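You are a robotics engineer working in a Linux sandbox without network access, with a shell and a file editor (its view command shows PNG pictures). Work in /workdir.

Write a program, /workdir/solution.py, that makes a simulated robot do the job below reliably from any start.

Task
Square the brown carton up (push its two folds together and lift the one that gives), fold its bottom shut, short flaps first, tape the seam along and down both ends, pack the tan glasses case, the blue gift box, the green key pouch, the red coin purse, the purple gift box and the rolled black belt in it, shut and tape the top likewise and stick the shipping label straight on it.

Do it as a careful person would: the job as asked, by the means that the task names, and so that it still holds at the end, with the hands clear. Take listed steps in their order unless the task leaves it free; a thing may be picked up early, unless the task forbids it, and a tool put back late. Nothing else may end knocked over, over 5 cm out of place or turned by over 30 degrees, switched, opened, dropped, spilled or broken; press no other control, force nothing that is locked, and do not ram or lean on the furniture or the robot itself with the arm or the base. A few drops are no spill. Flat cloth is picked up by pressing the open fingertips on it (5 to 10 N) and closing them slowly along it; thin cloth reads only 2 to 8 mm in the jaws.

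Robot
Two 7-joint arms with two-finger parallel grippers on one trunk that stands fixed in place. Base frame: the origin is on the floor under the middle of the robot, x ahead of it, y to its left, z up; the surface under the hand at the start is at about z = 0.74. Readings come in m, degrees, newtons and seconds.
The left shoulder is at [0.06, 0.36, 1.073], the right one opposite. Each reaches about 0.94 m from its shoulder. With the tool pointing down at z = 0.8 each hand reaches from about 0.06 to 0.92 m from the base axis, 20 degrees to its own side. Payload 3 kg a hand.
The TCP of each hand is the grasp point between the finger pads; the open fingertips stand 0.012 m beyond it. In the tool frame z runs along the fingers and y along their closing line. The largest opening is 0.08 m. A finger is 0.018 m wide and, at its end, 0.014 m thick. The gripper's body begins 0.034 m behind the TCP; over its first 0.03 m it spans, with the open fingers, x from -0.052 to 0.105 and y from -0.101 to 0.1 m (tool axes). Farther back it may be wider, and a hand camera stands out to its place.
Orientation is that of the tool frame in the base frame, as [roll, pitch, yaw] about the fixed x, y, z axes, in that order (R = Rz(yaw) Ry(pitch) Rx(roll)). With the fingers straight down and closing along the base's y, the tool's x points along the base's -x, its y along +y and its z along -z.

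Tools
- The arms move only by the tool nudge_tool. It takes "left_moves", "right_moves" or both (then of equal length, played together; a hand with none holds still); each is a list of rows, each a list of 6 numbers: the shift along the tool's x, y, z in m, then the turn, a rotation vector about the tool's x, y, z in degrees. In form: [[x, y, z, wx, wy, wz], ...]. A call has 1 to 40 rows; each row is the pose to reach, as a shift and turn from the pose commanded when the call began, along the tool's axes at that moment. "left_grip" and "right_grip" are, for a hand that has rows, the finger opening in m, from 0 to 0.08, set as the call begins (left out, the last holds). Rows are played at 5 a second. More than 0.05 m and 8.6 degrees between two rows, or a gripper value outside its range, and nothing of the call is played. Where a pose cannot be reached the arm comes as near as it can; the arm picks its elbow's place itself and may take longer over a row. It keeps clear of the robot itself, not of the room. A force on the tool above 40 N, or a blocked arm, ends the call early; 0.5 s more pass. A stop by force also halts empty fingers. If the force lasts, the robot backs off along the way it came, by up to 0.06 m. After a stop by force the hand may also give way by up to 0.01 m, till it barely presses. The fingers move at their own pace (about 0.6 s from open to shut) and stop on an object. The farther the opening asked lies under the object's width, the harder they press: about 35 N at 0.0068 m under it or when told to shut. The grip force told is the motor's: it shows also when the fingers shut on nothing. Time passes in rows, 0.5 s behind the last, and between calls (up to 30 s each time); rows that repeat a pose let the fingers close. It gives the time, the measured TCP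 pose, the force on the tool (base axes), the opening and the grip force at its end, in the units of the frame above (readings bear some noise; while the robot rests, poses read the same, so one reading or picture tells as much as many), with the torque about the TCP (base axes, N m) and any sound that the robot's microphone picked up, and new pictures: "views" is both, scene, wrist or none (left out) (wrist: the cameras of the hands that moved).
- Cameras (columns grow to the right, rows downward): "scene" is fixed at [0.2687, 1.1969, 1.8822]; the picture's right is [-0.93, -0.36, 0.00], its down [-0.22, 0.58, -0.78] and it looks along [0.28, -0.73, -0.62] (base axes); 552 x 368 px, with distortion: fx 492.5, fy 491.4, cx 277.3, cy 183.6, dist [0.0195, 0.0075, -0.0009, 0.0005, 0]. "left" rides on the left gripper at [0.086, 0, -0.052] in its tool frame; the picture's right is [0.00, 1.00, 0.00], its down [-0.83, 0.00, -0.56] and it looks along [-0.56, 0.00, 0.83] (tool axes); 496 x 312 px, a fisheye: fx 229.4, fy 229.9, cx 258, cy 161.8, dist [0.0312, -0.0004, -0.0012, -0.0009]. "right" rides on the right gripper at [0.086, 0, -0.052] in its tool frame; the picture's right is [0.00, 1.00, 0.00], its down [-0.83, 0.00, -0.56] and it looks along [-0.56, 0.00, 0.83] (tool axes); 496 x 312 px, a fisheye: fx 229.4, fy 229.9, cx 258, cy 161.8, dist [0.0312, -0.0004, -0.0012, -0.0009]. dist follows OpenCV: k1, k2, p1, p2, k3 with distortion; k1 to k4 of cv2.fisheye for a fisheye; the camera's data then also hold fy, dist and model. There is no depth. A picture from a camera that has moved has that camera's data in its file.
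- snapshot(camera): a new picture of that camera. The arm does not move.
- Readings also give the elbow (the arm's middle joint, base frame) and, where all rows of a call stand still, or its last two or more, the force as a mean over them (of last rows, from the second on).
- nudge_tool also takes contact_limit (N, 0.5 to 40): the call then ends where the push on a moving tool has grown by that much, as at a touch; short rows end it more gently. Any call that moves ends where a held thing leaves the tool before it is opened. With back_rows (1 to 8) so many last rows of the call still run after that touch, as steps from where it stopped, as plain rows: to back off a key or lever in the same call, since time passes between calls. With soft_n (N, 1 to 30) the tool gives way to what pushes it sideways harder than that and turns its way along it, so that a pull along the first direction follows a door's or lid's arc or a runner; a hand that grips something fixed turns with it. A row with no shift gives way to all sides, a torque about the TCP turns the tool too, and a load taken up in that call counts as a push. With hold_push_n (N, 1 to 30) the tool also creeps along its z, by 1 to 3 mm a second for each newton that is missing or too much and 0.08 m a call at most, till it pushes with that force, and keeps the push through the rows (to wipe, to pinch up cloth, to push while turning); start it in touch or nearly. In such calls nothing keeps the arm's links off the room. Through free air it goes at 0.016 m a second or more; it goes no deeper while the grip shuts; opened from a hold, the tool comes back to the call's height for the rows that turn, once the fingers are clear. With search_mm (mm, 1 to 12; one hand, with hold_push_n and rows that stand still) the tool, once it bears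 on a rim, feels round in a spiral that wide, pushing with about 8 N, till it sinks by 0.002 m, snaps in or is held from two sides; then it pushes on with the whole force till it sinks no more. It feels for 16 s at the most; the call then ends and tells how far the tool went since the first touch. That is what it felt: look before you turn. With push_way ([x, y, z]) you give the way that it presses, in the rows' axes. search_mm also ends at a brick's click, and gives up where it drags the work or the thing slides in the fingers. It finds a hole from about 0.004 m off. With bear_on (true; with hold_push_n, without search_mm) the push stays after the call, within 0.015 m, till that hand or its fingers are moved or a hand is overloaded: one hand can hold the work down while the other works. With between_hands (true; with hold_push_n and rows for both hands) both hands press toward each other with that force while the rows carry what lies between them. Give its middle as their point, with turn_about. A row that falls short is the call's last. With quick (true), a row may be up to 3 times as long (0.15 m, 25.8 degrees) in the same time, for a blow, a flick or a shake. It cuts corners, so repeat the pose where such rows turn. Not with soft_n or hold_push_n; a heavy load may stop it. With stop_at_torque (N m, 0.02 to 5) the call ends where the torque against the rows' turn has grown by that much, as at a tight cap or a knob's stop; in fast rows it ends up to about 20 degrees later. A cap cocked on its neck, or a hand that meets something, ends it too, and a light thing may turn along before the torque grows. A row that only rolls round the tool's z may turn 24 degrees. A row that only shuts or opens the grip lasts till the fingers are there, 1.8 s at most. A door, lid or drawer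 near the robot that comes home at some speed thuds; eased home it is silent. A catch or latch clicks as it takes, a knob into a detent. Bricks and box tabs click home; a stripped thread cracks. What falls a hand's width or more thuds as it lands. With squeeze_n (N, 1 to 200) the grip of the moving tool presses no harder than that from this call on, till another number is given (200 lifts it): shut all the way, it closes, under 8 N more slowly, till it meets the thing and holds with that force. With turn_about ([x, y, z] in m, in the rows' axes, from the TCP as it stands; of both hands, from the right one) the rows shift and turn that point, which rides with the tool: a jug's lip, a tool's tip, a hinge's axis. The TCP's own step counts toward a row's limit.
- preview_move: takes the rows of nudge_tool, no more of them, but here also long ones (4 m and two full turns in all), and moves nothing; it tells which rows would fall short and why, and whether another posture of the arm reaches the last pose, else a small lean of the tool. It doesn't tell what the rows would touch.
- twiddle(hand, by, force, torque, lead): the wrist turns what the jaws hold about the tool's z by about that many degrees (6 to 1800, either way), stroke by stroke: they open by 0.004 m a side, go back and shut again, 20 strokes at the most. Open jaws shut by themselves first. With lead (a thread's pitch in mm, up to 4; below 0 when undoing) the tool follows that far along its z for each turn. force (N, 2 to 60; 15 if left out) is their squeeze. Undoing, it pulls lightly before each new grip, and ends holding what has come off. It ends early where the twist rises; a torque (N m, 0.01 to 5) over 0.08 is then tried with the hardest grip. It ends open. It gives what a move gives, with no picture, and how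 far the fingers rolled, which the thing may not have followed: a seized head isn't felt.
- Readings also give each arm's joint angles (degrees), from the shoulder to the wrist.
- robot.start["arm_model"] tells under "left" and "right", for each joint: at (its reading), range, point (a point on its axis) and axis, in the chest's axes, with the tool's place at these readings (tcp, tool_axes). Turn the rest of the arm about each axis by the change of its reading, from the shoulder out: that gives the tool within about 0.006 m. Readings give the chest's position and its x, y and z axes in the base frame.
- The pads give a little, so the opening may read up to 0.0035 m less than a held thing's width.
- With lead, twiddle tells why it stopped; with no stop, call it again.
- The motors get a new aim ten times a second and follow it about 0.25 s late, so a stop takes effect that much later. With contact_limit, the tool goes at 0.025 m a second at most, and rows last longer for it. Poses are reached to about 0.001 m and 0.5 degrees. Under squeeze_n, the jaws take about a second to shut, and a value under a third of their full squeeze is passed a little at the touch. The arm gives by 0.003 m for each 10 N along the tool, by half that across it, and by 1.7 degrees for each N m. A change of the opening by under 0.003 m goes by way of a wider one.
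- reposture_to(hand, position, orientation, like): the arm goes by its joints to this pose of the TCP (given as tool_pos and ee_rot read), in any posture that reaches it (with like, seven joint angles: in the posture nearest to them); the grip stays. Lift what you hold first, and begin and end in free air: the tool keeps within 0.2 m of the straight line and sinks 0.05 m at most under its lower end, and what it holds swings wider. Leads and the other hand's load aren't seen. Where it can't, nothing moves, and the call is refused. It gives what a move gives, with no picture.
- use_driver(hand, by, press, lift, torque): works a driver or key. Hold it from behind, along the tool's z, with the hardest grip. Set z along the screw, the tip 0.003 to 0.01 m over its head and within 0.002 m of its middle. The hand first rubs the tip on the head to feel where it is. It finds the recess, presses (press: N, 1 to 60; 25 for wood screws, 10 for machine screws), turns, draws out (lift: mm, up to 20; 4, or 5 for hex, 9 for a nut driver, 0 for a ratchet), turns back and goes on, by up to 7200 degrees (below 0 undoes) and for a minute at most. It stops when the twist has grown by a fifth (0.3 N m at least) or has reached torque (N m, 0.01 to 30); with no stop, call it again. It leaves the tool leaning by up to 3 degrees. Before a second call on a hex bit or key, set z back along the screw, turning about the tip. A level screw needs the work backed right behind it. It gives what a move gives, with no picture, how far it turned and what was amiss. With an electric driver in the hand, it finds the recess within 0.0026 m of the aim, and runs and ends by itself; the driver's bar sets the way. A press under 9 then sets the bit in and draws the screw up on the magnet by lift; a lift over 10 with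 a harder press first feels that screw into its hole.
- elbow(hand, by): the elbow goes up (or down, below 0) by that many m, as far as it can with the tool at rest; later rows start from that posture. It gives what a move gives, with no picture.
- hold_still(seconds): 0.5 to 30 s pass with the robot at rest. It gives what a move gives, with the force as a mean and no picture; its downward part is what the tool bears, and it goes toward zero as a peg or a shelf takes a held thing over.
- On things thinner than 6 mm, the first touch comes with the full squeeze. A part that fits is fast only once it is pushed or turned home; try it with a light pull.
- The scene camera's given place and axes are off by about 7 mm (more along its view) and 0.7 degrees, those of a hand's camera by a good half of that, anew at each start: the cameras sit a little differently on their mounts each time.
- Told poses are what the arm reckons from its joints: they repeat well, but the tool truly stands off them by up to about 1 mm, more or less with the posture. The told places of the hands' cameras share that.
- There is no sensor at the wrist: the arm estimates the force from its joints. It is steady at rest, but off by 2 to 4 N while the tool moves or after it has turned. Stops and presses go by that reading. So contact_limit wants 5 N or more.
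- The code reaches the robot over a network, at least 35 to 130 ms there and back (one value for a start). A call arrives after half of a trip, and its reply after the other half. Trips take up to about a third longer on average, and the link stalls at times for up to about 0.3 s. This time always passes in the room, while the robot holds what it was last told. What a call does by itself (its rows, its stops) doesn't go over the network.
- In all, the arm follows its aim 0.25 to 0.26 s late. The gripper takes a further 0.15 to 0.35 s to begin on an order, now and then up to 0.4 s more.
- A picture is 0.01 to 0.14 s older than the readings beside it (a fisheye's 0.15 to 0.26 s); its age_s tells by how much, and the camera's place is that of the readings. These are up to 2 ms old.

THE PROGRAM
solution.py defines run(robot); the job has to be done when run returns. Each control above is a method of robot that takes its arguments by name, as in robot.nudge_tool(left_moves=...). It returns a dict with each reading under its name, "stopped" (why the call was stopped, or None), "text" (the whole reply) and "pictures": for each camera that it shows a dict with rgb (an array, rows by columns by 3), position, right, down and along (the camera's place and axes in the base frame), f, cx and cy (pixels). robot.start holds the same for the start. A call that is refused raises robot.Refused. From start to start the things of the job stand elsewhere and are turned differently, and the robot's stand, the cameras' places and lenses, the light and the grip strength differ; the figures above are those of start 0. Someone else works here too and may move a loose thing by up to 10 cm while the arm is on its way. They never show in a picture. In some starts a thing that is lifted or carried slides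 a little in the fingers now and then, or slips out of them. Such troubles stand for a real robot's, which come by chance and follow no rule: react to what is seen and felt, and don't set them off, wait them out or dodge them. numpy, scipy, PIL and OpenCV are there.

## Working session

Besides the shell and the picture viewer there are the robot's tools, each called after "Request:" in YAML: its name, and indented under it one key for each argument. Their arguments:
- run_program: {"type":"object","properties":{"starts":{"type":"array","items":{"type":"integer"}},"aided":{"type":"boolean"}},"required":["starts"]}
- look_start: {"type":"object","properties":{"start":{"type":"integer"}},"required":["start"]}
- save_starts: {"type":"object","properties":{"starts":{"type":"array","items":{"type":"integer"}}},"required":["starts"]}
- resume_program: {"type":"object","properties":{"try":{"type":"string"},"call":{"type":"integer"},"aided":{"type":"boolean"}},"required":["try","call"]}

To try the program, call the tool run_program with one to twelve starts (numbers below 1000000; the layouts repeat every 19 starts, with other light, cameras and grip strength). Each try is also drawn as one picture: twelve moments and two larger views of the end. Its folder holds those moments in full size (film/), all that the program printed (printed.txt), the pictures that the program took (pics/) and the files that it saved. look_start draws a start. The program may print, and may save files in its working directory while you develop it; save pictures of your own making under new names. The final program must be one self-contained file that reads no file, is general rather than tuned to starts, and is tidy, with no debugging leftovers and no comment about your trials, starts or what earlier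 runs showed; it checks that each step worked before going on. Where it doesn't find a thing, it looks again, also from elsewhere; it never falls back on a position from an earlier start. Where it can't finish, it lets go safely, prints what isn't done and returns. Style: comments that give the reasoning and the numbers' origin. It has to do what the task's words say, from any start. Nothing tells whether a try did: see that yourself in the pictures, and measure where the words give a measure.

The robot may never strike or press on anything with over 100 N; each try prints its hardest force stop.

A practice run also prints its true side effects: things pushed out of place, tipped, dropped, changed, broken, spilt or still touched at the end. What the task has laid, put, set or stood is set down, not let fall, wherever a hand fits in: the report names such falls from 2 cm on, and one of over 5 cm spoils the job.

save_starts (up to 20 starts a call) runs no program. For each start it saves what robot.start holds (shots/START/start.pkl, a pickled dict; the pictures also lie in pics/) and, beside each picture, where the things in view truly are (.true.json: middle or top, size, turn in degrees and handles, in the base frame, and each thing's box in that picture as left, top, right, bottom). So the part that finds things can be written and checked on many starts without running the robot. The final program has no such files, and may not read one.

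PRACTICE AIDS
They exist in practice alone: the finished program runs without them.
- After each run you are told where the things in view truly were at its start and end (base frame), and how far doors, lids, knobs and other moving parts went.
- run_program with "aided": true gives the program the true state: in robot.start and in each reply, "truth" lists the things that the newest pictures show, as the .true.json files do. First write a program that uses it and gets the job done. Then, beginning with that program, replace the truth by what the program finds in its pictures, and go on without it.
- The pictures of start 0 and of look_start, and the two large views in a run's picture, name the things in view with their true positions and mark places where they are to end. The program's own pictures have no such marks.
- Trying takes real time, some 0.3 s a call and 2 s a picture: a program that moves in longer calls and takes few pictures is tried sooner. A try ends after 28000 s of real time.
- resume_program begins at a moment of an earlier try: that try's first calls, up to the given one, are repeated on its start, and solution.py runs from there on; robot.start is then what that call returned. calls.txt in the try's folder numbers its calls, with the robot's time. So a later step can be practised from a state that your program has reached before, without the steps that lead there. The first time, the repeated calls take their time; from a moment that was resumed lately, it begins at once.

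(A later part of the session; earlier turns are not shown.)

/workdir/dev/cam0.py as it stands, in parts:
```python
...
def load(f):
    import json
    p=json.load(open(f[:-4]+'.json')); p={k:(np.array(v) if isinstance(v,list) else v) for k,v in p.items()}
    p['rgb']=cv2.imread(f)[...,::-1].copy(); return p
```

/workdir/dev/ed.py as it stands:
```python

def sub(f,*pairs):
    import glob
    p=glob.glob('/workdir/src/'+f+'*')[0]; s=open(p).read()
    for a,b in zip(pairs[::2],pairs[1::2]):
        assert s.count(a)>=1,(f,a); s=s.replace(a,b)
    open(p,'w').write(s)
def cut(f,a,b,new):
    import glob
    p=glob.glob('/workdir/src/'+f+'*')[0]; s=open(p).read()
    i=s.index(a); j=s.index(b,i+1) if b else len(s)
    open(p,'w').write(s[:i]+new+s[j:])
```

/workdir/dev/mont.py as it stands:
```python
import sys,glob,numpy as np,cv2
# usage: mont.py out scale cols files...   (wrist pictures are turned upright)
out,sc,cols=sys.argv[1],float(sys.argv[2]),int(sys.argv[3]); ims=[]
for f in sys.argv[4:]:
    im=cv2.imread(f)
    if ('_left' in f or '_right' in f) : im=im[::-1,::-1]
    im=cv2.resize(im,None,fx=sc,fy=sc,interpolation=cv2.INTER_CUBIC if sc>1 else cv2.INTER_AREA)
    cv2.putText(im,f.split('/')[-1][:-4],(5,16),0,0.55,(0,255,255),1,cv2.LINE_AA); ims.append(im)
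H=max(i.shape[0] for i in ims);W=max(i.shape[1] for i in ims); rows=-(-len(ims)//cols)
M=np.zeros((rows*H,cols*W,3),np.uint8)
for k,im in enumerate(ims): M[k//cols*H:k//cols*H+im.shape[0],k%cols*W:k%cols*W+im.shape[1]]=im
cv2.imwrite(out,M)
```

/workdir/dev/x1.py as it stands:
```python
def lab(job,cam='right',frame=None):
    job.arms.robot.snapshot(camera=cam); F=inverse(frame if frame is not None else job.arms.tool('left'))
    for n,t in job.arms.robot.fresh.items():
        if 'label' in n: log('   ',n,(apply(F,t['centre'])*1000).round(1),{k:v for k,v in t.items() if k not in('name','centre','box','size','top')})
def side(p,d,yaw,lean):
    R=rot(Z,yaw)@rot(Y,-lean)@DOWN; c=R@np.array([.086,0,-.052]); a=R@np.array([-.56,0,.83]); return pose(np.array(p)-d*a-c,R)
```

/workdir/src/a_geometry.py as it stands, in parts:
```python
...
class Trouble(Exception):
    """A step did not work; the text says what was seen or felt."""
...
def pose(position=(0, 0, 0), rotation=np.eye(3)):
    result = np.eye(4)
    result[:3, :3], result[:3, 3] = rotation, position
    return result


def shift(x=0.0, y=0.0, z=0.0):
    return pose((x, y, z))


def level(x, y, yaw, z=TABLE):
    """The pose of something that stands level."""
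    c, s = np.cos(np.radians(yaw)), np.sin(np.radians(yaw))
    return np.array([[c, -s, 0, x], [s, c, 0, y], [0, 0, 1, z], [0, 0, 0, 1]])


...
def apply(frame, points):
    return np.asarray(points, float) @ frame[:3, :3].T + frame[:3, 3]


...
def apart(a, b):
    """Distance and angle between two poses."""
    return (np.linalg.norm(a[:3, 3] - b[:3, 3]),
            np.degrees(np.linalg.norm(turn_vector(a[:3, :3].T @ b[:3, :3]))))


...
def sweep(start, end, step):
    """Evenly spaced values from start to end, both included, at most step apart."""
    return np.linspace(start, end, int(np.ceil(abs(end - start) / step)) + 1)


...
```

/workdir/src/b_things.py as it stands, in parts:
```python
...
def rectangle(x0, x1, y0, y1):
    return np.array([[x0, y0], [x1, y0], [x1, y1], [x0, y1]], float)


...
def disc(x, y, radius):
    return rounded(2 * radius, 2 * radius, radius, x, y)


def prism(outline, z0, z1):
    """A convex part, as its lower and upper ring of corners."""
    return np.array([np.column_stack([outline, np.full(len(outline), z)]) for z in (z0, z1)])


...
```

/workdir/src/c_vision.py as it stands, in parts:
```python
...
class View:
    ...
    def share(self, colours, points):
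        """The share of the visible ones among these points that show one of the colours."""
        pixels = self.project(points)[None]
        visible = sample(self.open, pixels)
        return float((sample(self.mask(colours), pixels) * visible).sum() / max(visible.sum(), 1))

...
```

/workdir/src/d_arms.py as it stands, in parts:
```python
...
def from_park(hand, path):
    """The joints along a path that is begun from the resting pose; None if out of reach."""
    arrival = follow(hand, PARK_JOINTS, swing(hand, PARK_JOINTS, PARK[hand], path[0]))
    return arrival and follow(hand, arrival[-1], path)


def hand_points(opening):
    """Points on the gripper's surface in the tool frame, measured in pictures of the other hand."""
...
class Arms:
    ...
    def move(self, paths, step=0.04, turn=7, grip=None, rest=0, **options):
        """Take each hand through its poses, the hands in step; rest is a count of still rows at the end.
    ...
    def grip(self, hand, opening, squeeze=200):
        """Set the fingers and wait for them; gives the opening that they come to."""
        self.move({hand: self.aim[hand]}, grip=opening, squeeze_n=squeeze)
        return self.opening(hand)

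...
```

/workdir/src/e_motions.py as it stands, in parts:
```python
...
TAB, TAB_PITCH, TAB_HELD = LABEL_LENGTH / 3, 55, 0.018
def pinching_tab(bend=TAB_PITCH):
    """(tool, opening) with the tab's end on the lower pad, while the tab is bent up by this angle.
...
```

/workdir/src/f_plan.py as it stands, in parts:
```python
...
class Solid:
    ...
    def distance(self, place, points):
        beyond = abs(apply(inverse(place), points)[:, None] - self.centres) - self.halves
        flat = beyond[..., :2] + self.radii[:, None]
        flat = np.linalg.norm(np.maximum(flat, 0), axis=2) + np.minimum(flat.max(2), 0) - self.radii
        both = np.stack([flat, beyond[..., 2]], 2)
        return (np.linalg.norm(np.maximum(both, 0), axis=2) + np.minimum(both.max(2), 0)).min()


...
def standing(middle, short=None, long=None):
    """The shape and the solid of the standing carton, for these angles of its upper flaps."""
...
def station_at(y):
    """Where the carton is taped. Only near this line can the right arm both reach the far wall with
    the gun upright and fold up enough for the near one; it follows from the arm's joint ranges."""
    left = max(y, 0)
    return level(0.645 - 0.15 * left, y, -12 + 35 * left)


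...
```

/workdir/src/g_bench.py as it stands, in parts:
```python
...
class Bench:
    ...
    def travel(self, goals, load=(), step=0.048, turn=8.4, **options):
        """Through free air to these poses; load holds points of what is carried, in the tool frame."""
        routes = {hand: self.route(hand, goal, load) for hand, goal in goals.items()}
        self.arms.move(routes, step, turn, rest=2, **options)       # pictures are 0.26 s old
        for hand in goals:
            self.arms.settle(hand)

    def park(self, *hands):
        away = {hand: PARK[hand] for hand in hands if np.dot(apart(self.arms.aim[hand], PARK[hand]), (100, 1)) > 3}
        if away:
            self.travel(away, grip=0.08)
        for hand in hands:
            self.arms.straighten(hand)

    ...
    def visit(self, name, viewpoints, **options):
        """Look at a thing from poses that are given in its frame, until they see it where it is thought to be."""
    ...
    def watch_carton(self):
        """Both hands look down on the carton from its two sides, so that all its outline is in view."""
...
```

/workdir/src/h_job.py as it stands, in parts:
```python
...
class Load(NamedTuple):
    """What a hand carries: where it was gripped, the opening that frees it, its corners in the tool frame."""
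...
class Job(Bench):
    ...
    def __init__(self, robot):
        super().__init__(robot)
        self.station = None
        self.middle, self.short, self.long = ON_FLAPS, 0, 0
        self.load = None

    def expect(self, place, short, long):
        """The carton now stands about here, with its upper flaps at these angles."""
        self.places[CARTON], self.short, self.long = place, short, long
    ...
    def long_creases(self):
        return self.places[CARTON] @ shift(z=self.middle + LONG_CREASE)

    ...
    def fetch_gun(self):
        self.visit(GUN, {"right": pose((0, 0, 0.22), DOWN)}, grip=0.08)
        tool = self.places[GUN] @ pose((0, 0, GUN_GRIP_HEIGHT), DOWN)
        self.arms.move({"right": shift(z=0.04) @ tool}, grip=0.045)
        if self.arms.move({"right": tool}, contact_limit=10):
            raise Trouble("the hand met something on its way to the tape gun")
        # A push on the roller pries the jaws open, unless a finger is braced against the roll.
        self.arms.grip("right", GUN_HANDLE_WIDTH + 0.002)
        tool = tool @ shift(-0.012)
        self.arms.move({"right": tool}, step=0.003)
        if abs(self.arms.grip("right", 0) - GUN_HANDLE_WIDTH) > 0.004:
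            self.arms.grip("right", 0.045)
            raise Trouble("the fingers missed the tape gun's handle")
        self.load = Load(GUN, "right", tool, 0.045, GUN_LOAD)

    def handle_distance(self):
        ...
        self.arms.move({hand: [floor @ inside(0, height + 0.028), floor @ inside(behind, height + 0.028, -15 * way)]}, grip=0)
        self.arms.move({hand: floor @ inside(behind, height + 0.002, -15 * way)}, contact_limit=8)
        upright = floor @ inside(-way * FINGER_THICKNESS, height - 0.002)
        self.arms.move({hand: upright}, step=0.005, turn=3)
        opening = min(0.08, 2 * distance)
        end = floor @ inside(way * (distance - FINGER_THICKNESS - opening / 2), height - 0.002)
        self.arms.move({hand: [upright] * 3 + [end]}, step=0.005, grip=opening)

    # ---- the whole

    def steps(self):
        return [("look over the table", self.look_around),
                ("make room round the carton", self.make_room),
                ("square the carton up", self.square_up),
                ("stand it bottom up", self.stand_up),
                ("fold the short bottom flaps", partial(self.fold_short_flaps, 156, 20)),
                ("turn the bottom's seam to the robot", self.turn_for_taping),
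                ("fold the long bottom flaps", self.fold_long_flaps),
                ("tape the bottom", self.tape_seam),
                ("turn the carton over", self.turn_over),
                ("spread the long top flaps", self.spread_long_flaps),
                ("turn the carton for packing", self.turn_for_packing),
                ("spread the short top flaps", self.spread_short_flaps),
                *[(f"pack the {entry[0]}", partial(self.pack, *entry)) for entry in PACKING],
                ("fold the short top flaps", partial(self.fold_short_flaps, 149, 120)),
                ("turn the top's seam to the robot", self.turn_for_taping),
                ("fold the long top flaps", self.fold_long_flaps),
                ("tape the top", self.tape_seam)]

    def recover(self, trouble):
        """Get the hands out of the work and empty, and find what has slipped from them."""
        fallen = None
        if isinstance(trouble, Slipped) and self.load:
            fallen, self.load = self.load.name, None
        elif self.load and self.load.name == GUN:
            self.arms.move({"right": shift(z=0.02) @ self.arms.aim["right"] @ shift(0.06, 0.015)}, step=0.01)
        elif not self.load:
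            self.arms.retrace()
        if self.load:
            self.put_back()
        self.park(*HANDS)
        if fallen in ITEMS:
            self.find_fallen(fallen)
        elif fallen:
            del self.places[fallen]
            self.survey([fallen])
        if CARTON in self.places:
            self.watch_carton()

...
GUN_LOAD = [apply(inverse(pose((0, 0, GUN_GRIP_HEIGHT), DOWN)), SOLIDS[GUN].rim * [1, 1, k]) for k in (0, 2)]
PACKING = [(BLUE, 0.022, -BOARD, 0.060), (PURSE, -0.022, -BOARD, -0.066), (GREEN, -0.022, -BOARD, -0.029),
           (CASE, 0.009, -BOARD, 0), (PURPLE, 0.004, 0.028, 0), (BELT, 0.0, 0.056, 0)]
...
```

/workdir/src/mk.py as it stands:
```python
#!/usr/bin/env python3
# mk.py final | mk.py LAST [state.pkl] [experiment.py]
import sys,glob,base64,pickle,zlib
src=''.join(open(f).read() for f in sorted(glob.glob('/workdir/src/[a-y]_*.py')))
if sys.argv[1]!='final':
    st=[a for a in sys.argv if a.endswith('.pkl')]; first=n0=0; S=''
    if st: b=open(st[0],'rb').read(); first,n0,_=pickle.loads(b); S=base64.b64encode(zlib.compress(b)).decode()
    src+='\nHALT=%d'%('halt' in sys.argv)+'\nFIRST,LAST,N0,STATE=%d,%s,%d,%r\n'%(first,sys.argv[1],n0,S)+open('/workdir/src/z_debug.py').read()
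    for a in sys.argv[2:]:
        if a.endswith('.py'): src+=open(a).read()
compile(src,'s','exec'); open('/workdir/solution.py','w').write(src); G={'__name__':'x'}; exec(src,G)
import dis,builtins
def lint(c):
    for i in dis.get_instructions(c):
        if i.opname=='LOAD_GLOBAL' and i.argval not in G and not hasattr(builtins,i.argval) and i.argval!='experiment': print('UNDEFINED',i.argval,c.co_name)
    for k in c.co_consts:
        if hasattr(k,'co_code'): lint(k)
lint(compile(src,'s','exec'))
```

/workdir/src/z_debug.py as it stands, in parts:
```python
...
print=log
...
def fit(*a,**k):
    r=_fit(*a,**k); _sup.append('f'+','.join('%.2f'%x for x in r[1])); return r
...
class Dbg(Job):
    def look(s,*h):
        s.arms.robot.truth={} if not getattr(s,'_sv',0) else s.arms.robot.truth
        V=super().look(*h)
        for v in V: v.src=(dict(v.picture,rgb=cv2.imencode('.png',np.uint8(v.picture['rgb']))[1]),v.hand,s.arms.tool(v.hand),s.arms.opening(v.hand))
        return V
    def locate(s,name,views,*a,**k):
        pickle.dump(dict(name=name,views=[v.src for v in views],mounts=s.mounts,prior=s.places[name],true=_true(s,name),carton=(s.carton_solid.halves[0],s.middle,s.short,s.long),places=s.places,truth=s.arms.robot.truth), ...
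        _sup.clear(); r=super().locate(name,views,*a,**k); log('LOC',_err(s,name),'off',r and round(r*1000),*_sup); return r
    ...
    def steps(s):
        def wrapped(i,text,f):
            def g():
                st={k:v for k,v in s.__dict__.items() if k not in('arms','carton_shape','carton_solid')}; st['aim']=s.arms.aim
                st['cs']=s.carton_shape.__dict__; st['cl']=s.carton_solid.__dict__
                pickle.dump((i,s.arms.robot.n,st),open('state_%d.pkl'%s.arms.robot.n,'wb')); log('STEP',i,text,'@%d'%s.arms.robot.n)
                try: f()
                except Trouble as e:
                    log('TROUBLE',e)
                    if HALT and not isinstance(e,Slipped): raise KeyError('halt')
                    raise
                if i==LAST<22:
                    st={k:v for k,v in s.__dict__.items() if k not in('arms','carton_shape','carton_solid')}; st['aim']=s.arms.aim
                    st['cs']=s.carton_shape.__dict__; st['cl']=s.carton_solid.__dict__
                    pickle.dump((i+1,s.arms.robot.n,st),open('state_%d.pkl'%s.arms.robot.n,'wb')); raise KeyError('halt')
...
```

View /tmp/m.png

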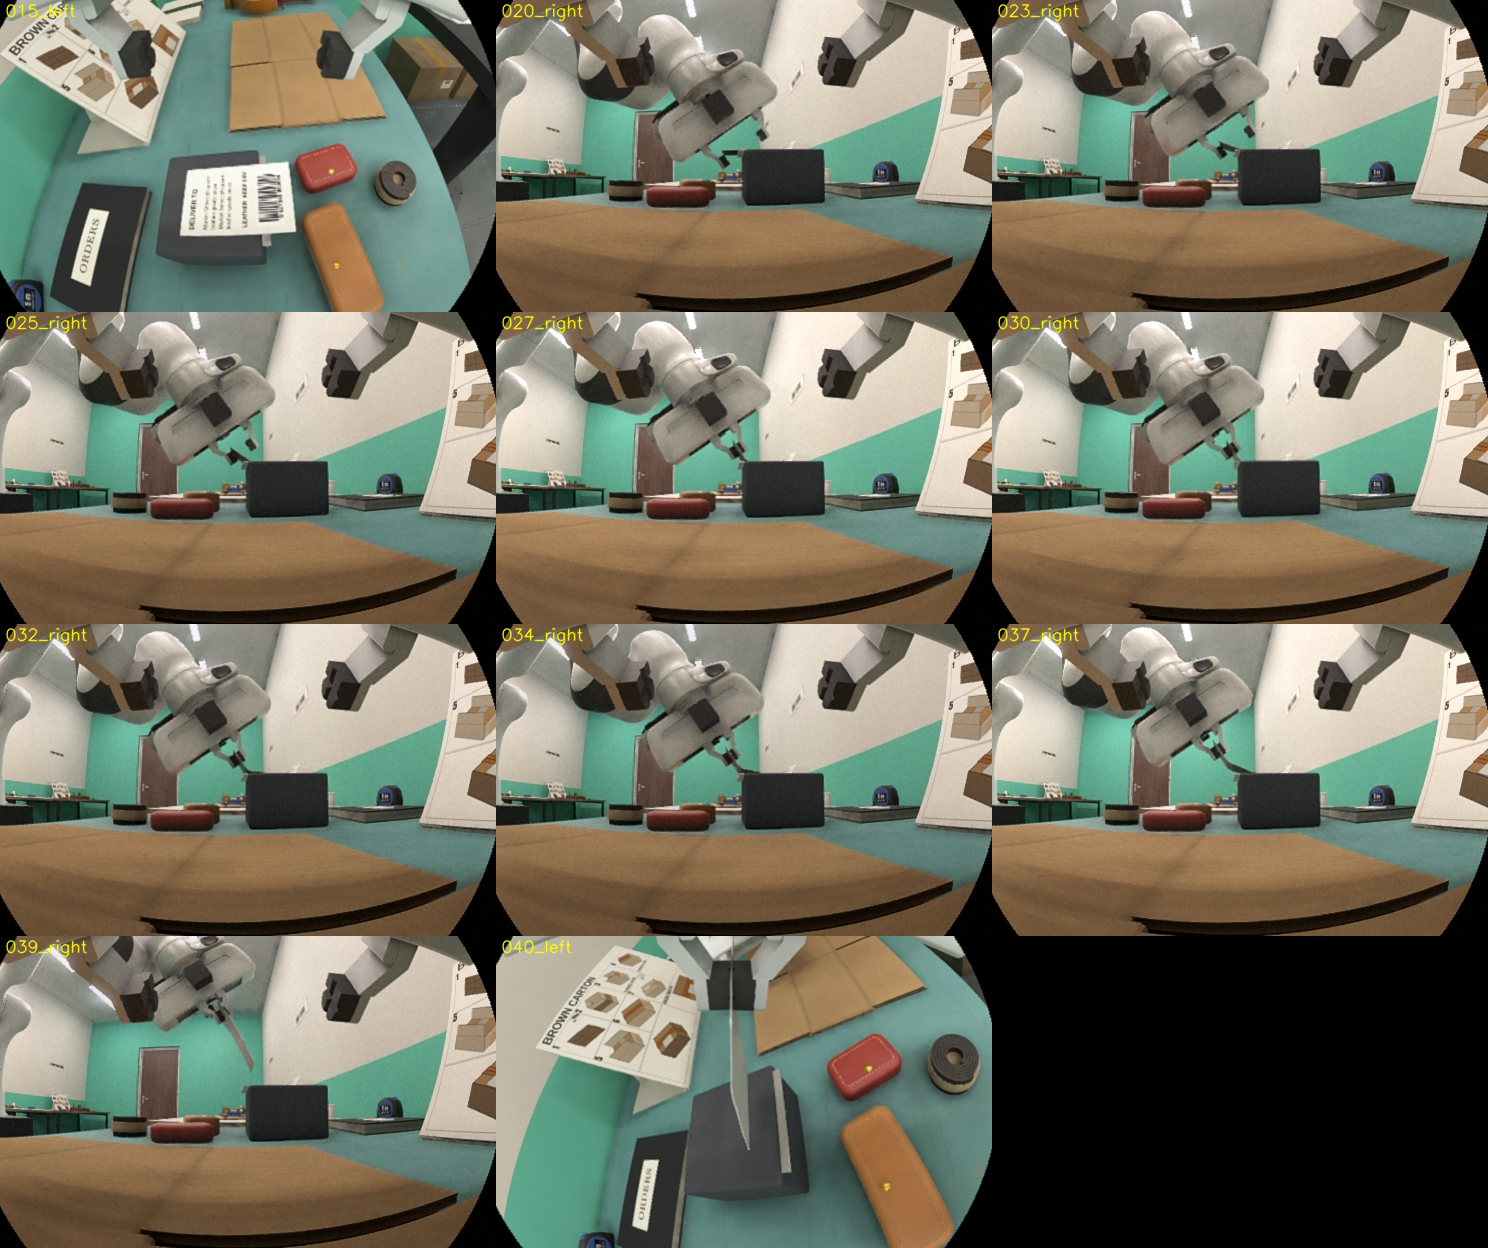

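```bash
cd /workdir && cat > /tmp/t.py <<'EOF'
exec(open('/workdir/dev/off.py').read())
from scipy.spatial.distance import cdist
T1=pinching_tab()[0]
def dense(w):
    P=hand_points(w); ex=[(x,y,z) for x in(-.02,.02) for y in np.linspace(-.1,.1,21) for z in np.linspace(-.034,-.1,7)]+[(x,y,z) for x,y in disc(0,0,.044) for z in np.linspace(-.11,-.25,10)]
    return np.vstack([P,ex])
A=apply(T1,dense(.04))
for yaw in (90,110,135,160,180):
  for lean in (15,20,25,30,35):
    T=at((.04,0,0),rot(Z,yaw)@rot(Y,-lean)@DOWN); B=apply(T,dense(0.0))
    ok=[bool(from_park('right',[station_at(y)@shift(x,-.044,.105+z)@T for x,z in ((0,.08),(0,0),(-.08,0))])) for y in (-.05,0,.16)]
    print(yaw,lean,'%.0f'%(1000*cdist(A,B).min()),'%.0f'%(1000*standing(ON_BOTTOM)[1].distance(level(0,.044,0,-.107),B[30:])),ok)
EOF
python3 /tmp/t.py | column -c 160; cat > dev/x2.py <<'EOF'
def experiment(job):
    a=job.arms
    job.places[LABEL]=level(.849,.3,0)
    F=level(.678,-.14,0,.7545)
    T=pinching_tab()[0]
    def laying(t,up=0): return F@shift(2*TAB*(1-cos(t)),0,2*TAB*sin(t)+up)@T
    a.move({'right':shift(z=.2)@a.aim['right']}); a.move({'right':shift(0,-.4,.0)@a.aim['right']})
    a.move({'right':side(F[:3,3],.3,90,35)})
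    a.move({'left':laying(65,.03)},rest=2); lab(job,frame=F)
    for t in (65,45,20,0):
        a.move({'left':[laying(k,.001) for k in sweep(min(65,t+20),t,5)]},step=.008,rest=2); lab(job,frame=F)
    def press(x,z): return F@at((x,0,z),rot(Z,135)@rot(Y,-25)@DOWN,(FINGER_HALF_WIDTH,0,TIP))
    a.move({'right':[shift(.05,-.15,.1)@press(.04,0),shift(.03,-.03,.06)@press(.04,0),press(.04,.008)]},grip=0.01,rest=2)
    a.move({'right':press(.04,-.003)},step=.003,rest=3); lab(job,frame=F)
    a.grip('left',.012); lab(job,'left',frame=F)
    a.move({'left':a.aim['left']@shift(z=-.03)},step=.004,rest=2); lab(job,'left',frame=F)
    a.move({'left':shift(-.03,.1,.1)@a.aim['left']},rest=2); lab(job,'left',frame=F)
    a.move({'right':[press(x,z) for x in (.04,0,-.038) for z in (.01,.002,-.003,-.003,-.003,.01)][3:]+[press(0,.1)]},rest=2); lab(job,frame=F)
EOF
sed -i "s/if 'label' in n/if 'shipping' in n/" dev/x1.py; src/mk.py 22 dev/x1.py dev/x2.py
```

```text
bash: column: command not found
Exception ignored on flushing sys.stdout:
BrokenPipeError: [Errno 32] Broken pipe
```

Request:
resume_program:
  try: "058_start2"
  call: 31
  aided: true

```text
start 2: the program ran to its end; ended at 101 s after 24 calls; force stops 0; side effects: none; picture: runs/059_start2/film.png
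truly, at the start (base frame, m): brown carton middle [0.738, 0.035, 0.742], turned -90.0 degrees; tan glasses case middle [0.737, 0.368, 0.756], turned 106.0 degrees; brown carton inside top [0.693, 0.035, 0.828], turned -90.0 degrees; blue gift box middle [0.707, -0.547, 0.751], turned -17.0 degrees; green key pouch middle [0.595, -0.501, 0.751], turned 97.0 degrees; red coin purse middle [0.735, 0.24, 0.752], turned -167.0 degrees; purple gift box middle [0.88, -0.517, 0.754], turned 151.0 degrees; rolled black belt middle [0.64, 0.277, 0.755], turned 103.0 degrees; shipping label middle [0.848, 0.3, 0.815], turned -90.0 degrees; brown carton right bottom flap middle [0.648, -0.17, 0.745], turned to -0.0 degrees (shut 90.0, open 0.0); brown carton back bottom flap middle [0.644, -0.135, 0.752], turned to 0.0 degrees (shut 90.0, open 0.0); brown carton left bottom flap middle [0.648, 0.07, 0.749], turned to 0.0 degrees (shut 90.0, open 0.0); brown carton back wall middle [0.738, -0.135, 0.752], turned to 178.0 degrees (shut 90.0, open 0.0); brown carton front bottom flap middle [0.644, 0.035, 0.742], turned to 0.0 degrees (shut 90.0, open 0.0); red tape gun middle [0.752, -0.35, 0.769], turned 0.0 degrees; brown carton left wall middle [0.738, 0.07, 0.749], turned to 2.0 degrees (shut 90.0, open 0.0)
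truly, at the end (base frame, m): brown carton middle [0.74, 0.035, 0.742], turned -90.0 degrees; tan glasses case middle [0.737, 0.368, 0.756], turned 106.0 degrees; brown carton inside top [0.695, 0.035, 0.828], turned -90.0 degrees; blue gift box middle [0.707, -0.547, 0.751], turned -17.0 degrees; green key pouch middle [0.595, -0.501, 0.751], turned 97.0 degrees; red coin purse middle [0.735, 0.24, 0.752], turned -167.0 degrees; purple gift box middle [0.88, -0.517, 0.754], turned 151.0 degrees; rolled black belt middle [0.64, 0.277, 0.755], turned 103.0 degrees; shipping label middle [0.677, -0.137, 0.753], turned -91.0 degrees; brown carton back bottom flap middle [0.645, -0.134, 0.751], turned to 0.4 degrees (shut 90.0, open 0.0); brown carton back wall middle [0.739, -0.135, 0.752], turned to 178.0 degrees (shut 90.0, open 0.0); brown carton front bottom flap middle [0.646, 0.036, 0.742], turned to 0.0 degrees (shut 90.0, open 0.0); brown carton back top flap middle [0.832, -0.135, 0.752], turned to 0.0 degrees (shut 90.0, open 0.0); brown carton left bottom flap middle [0.65, 0.071, 0.749], turned to 0.0 degrees (shut 90.0, open 0.0); brown carton left wall middle [0.74, 0.07, 0.749], turned to 2.0 degrees (shut 90.0, open 0.0); red tape gun middle [0.752, -0.35, 0.769], turned 0.0 degrees
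truly, parts that move: brown carton right bottom flap turns from 90 (shut) to 0 (open) degrees: -0 at the start, -0 to -0 on the way, 0 at the end; brown carton back bottom flap turns from 90 (shut) to 0 (open) degrees: 0 at the start, 0 to 0.4 on the way, 0.4 at the end; brown carton left bottom flap turns from 90 (shut) to 0 (open) degrees: 0 at the start, 0 to 0 on the way, 0 at the end; brown carton back wall turns from 90 (shut) to 0 (open) degrees: 178 at the start, 178 to 178 on the way, 178 at the end; brown carton front bottom flap turns from 90 (shut) to 0 (open) degrees: 0 at the start, 0 to 0 on the way, 0 at the end; brown carton left wall turns from 90 (shut) to 0 (open) degrees: 2 at the start, 2 to 2 on the way, 2 at the end; brown carton back top flap turns from 90 (shut) to 0 (open) degrees: 0 at the start, 0 to 0 on the way, 0 at the end; brown carton left top flap turns from 90 (shut) to 0 (open) degrees: 0 at the start, 0 to 0 on the way, 0 at the end
```

```bash
cd /workdir; R=runs/$(ls runs | tail -1); cat $R/log.txt | cut -c1-250; ls $R/pics/*.png | tail -10 | xargs python3 dev/mont.py /tmp/m.png 0.8 4
```

```text
 c1 t68 |R 809 29 1029 F-1,0,-2 w80 
 c2 t71 |R 809 -371 1030 F0,2,-1 w80 
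 c3 t74 |R 679 -320 869 F0,0,-2 w80 
 c4 t77 |L 684 -140 878 F-3,-7,6 w0 
 c5 snap bw=178 rw=2
    shipping label [29.   0.  79.5] {'yaw': -90.0, 'tilt': 63, 'foot_top_z': [0.784, 0.884]}
 c6 t79 |L 684 -140 849 F-3,-6,9 w0 
    shipping label [29.   1.  51.5] {'yaw': -90.0, 'tilt': 63, 'foot_top_z': [0.756, 0.856]}
 c8 t81 |L 663 -139 835 F-2,-7,8 w0 
    shipping label [17.   1.  42.5] {'yaw': -90.0, 'tilt': 51, 'foot_top_z': [0.753, 0.841]}
 c10 t83 |L 646 -139 807 F-4,-6,7 w0 
    shipping label [ 9.   1.  28.5] {'yaw': -90.0, 'tilt': 31, 'foot_top_z': [0.753, 0.813]}
 c12 t85 |L 641 -139 780 F-3,-6,7 w0 
    shipping label [ 7.   2.  15.5] {'yaw': -90.0, 'tilt': 3, 'foot_top_z': [0.753, 0.787]}
 c14 t89 |R 717 -138 777 F4,-2,0 w10 
 c15 t91 |R 716 -138 767 F0,-1,1 w10 
 c16 snap lw=2
    shipping label [ 7.   1.  14.5] {'yaw': -90.0, 'tilt': 6, 'foot_top_z': [0.752, 0.787]}
 c17 t92 |L 640 -139 780 F-3,-7,7 w12 
    shipping label [ 4.   1.  12.5] {'yaw': -90.0, 'tilt': 8, 'foot_top_z': [0.751, 0.784]}
 c19 t95 |L 624 -140 804 F-2,-7,6 w12 
    shipping label [-1.   1.  -2.5] {'yaw': -90.0, 'tilt': 2, 'foot_top_z': [0.75, 0.753]}
 c21 t96 |L 593 -39 904 F-2,-6,8 w12 
    shipping label [-1.   1.  -2.5] {'yaw': -90.0, 'tilt': 2, 'foot_top_z': [0.75, 0.753]}
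 c23 t101 |R 676 -138 869 F0,-2,-1 w10 
    shipping label [-1.   3.  -1.5] {'yaw': -91.0, 'tilt': 0, 'foot_top_z': [0.753, 0.754]}
END @24
```

View /tmp/m.png

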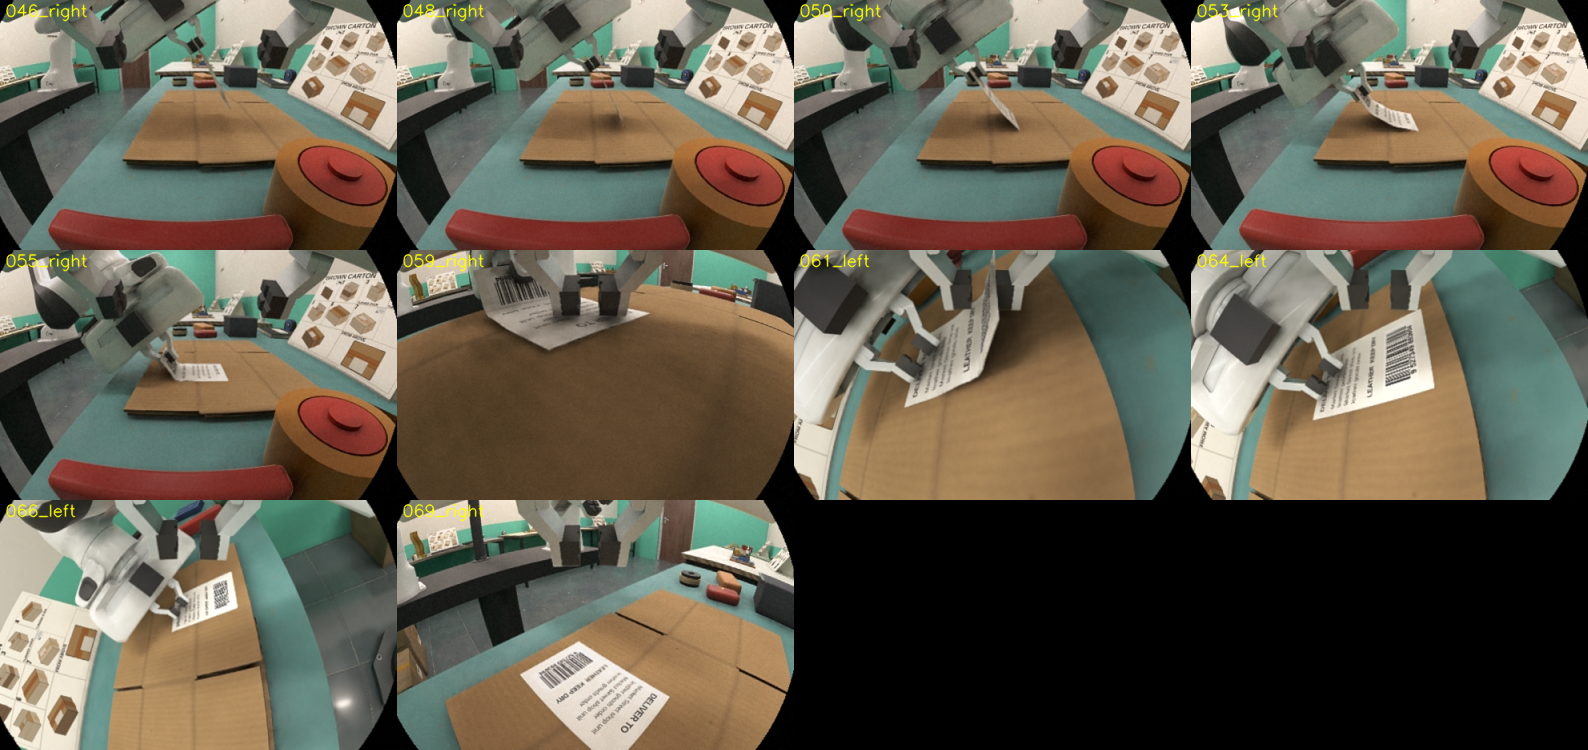

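```bash
cd /workdir && python3 /tmp/t.py | paste - - - | sed 's/True/1/g;s/False/0/g'; cat > /tmp/e.py <<'EOF'
exec(open('/workdir/dev/ed.py').read())
p='/workdir/src/e_motions.py'; s=open(p).read().rstrip()+'''


def laying_label(angle, room):
    """The held label's far end stays in place, room above the frame, while the rest sinks from this angle."""
    return shift(2 * TAB * (1 - cos(angle)), 0, 2 * TAB * sin(angle) + room) @ pinching_tab()[0]


def holding_label(height):
    """The right fingertips over the label's far third; the hand leans away from the left one."""
    return at((TAB, 0, height), rot(Z, 135) @ rot(Y, -25) @ DOWN, (FINGER_HALF_WIDTH, 0, TIP))


'''
open(p,'w').write(s)
sub('h_','''    # ---- the whole
''','''    # ---- labelling

    def label_site(self):
        """As the leaflet on the table shows it: lengthwise, in the middle of one long flap."""
        return self.long_creases() @ shift(0, -FLANK / 2, BOARD / 2)

    def peel_label(self):
        self.park("right")
        self.visit(LABEL, {"left": pose((-0.03, 0, 0.24), rot(Y, -10) @ rot(Z, -90) @ DOWN)}, grip=0.08)
        label, (tool, opening) = self.places[LABEL] @ shift(z=FEEDER_HEIGHT), pinching_tab(0)
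        self.arms.move({"left": [label @ shift(-0.02, 0, z) @ tool for z in (0.06, -0.003)]}, grip=opening)
        self.arms.move({"left": label @ shift(z=-0.002) @ tool}, step=0.005, rest=2)
        for tool, opening in map(pinching_tab, (20, 38, TAB_PITCH)):
            self.arms.move({"left": label @ tool}, step=0.003, grip=opening, rest=4, squeeze_n=15)
        self.arms.move({"left": label @ shift(-0.024, 0, 0.018) @ tool}, step=0.002)
        self.arms.move({"left": label @ shift(-0.03, 0, 0.11) @ tool}, step=0.02, rest=2)
        far_end = np.linspace((0.05, 0.01, 0), (0.05, 0.03, 0), 20)
        if self.look("left")[0].share(["white"], apply(label, far_end)) > 0.5:
            raise Trouble("the label stayed on its feeder")

    def stick_label(self):
        self.watch_carton()
        self.peel_label()
        arms = self.arms
        self.travel({"left": self.label_site() @ laying_label(65, 0.09),
                     "right": self.label_site() @ pose((0, -0.19, 0.2), rot(Z, 90) @ DOWN)}, HANGING_LABEL)
        if self.locate(CARTON, self.look(*HANDS)) is None:
            raise Trouble("the carton is not seen under the label")
        site = self.label_site()
        arms.move({"left": [site @ laying_label(65, room) for room in (0.04, 0.01)]})
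        arms.move({"left": [site @ laying_label(angle, 0.001) for angle in sweep(65, 0, 5)]}, step=0.008)
        # The glue holds on the lower finger too, so the right hand keeps the label down while it is drawn off.
        arms.move({"right": [site @ shift(0.03, -0.03) @ holding_label(0.06), site @ holding_label(0.008)]}, grip=0.01)
        self.press("right", [site @ holding_label(-depth) for depth in np.arange(0, 0.01, 0.0015)], Z, 7)
        arms.grip("left", 0.012)
        arms.move({"left": arms.aim["left"] @ shift(z=-0.03)}, step=0.004)
        arms.move({"left": site @ shift(-0.05, 0.12, 0.12) @ laying_label(0, 0)})
        arms.move({"right": site @ holding_label(0.05)})
        self.park("left")

    def press_label(self):
        """Press each third on, near its sides and in its middle, and see that the label lies straight."""
        site = self.label_site()
        for opening, x in product((0.04, 0.004), (TAB, 0, -TAB)):
            tool = site @ at((x, 0, 0), DOWN)
            self.arms.move({"right": shift(z=0.012) @ tool}, grip=opening, rest=4)
            self.press("right", [shift(z=-depth) @ tool for depth in np.arange(0.002, 0.012, 0.0015)], Z, 11)
            self.arms.move({"right": shift(z=0.012) @ tool})
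        self.watch_carton()
        expected = self.label_site() @ shift(z=-FEEDER_HEIGHT)
        (seen,), (support,) = fit(self.look(*HANDS), [(LABEL_SHAPE, expected)], (12, 5, 2))
        print("label", support, apart(seen, expected))
        if support < FOUND or apart(seen, expected)[1] > 5:
            raise Trouble("the label is not seen lying straight on the carton")

    # ---- the whole
''','''                ("tape the top", self.tape_seam)]''','''                ("tape the top", self.tape_seam),
                ("lay the label on the top", self.stick_label),
                ("press the label on", self.press_label)]''',
'''PACKING = [''','''HANGING_LABEL = prism(rectangle(-LABEL_WIDTH / 2, LABEL_WIDTH / 2, -0.02, 0), 0, LABEL_LENGTH)
PACKING = [''',
'''        self.load = Load(GUN, "right", tool, 0.045, GUN_LOAD)
''','''        self.load = Load(GUN, "right", tool if self.gun_home is None else self.gun_home, 0.045, GUN_LOAD)
        self.gun_home = None
''','''        self.load = None

    def expect''','''        self.load = None
        self.gun_home = None        # where the gun was gripped before it slipped, and so has to go back to

    def expect''','''            fallen, self.load = self.load.name, None
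''','''            if self.load.name == GUN:
                self.gun_home = self.load.taken_at
            fallen, self.load = self.load.name, None
''')
sub('z_','i==LAST<22','i==LAST<23')
EOF
python3 /tmp/e.py; cat > dev/x3.py <<'EOF'
def experiment(job):
    job.do()
    a=job.arms; site=job.label_site(); lab(job,frame=site)
    # is it stuck? drag on it with a light press
    tool=site@at((0,0,0),DOWN)
    job.travel({'right':shift(z=.03)@tool},grip=.004)
    a.move({'right':shift(z=.003)@tool})
    job.press('right',[shift(z=-d)@tool for d in np.arange(-.001,.006,.0005)],Z,2.5)
    a.move({'right':shift(0,.02)@a.aim['right']},step=.003)
    a.move({'right':shift(z=.15)@a.aim['right']},rest=2); lab(job,frame=site)
    job.watch_carton(); lab(job,frame=job.label_site())
EOF
src/mk.py 23 dev/x1.py dev/x3.py
```

```text
90 15 2 39 [1, 1, 1]	90 20 1 36 [1, 1, 1]	90 25 3 33 [1, 1, 1]
90 30 3 30 [1, 1, 1]	90 35 2 26 [1, 1, 1]	110 15 2 39 [1, 1, 1]
110 20 5 36 [1, 1, 1]	110 25 8 33 [1, 1, 1]	110 30 4 30 [1, 1, 1]
110 35 4 26 [1, 1, 1]	135 15 5 39 [1, 1, 1]	135 20 10 36 [1, 1, 1]
135 25 9 31 [1, 1, 1]	135 30 6 24 [1, 1, 1]	135 35 8 17 [1, 1, 1]
160 15 7 37 [1, 1, 1]	160 20 4 31 [1, 1, 1]	160 25 6 27 [1, 1, 0]
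160 30 9 24 [1, 1, 0]	160 35 18 16 [1, 1, 0]	180 15 5 39 [1, 1, 0]
180 20 7 36 [1, 1, 0]	180 25 10 31 [1, 1, 0]	180 30 17 24 [1, 1, 0]
180 35 25 16 [1, 1, 0]		
```

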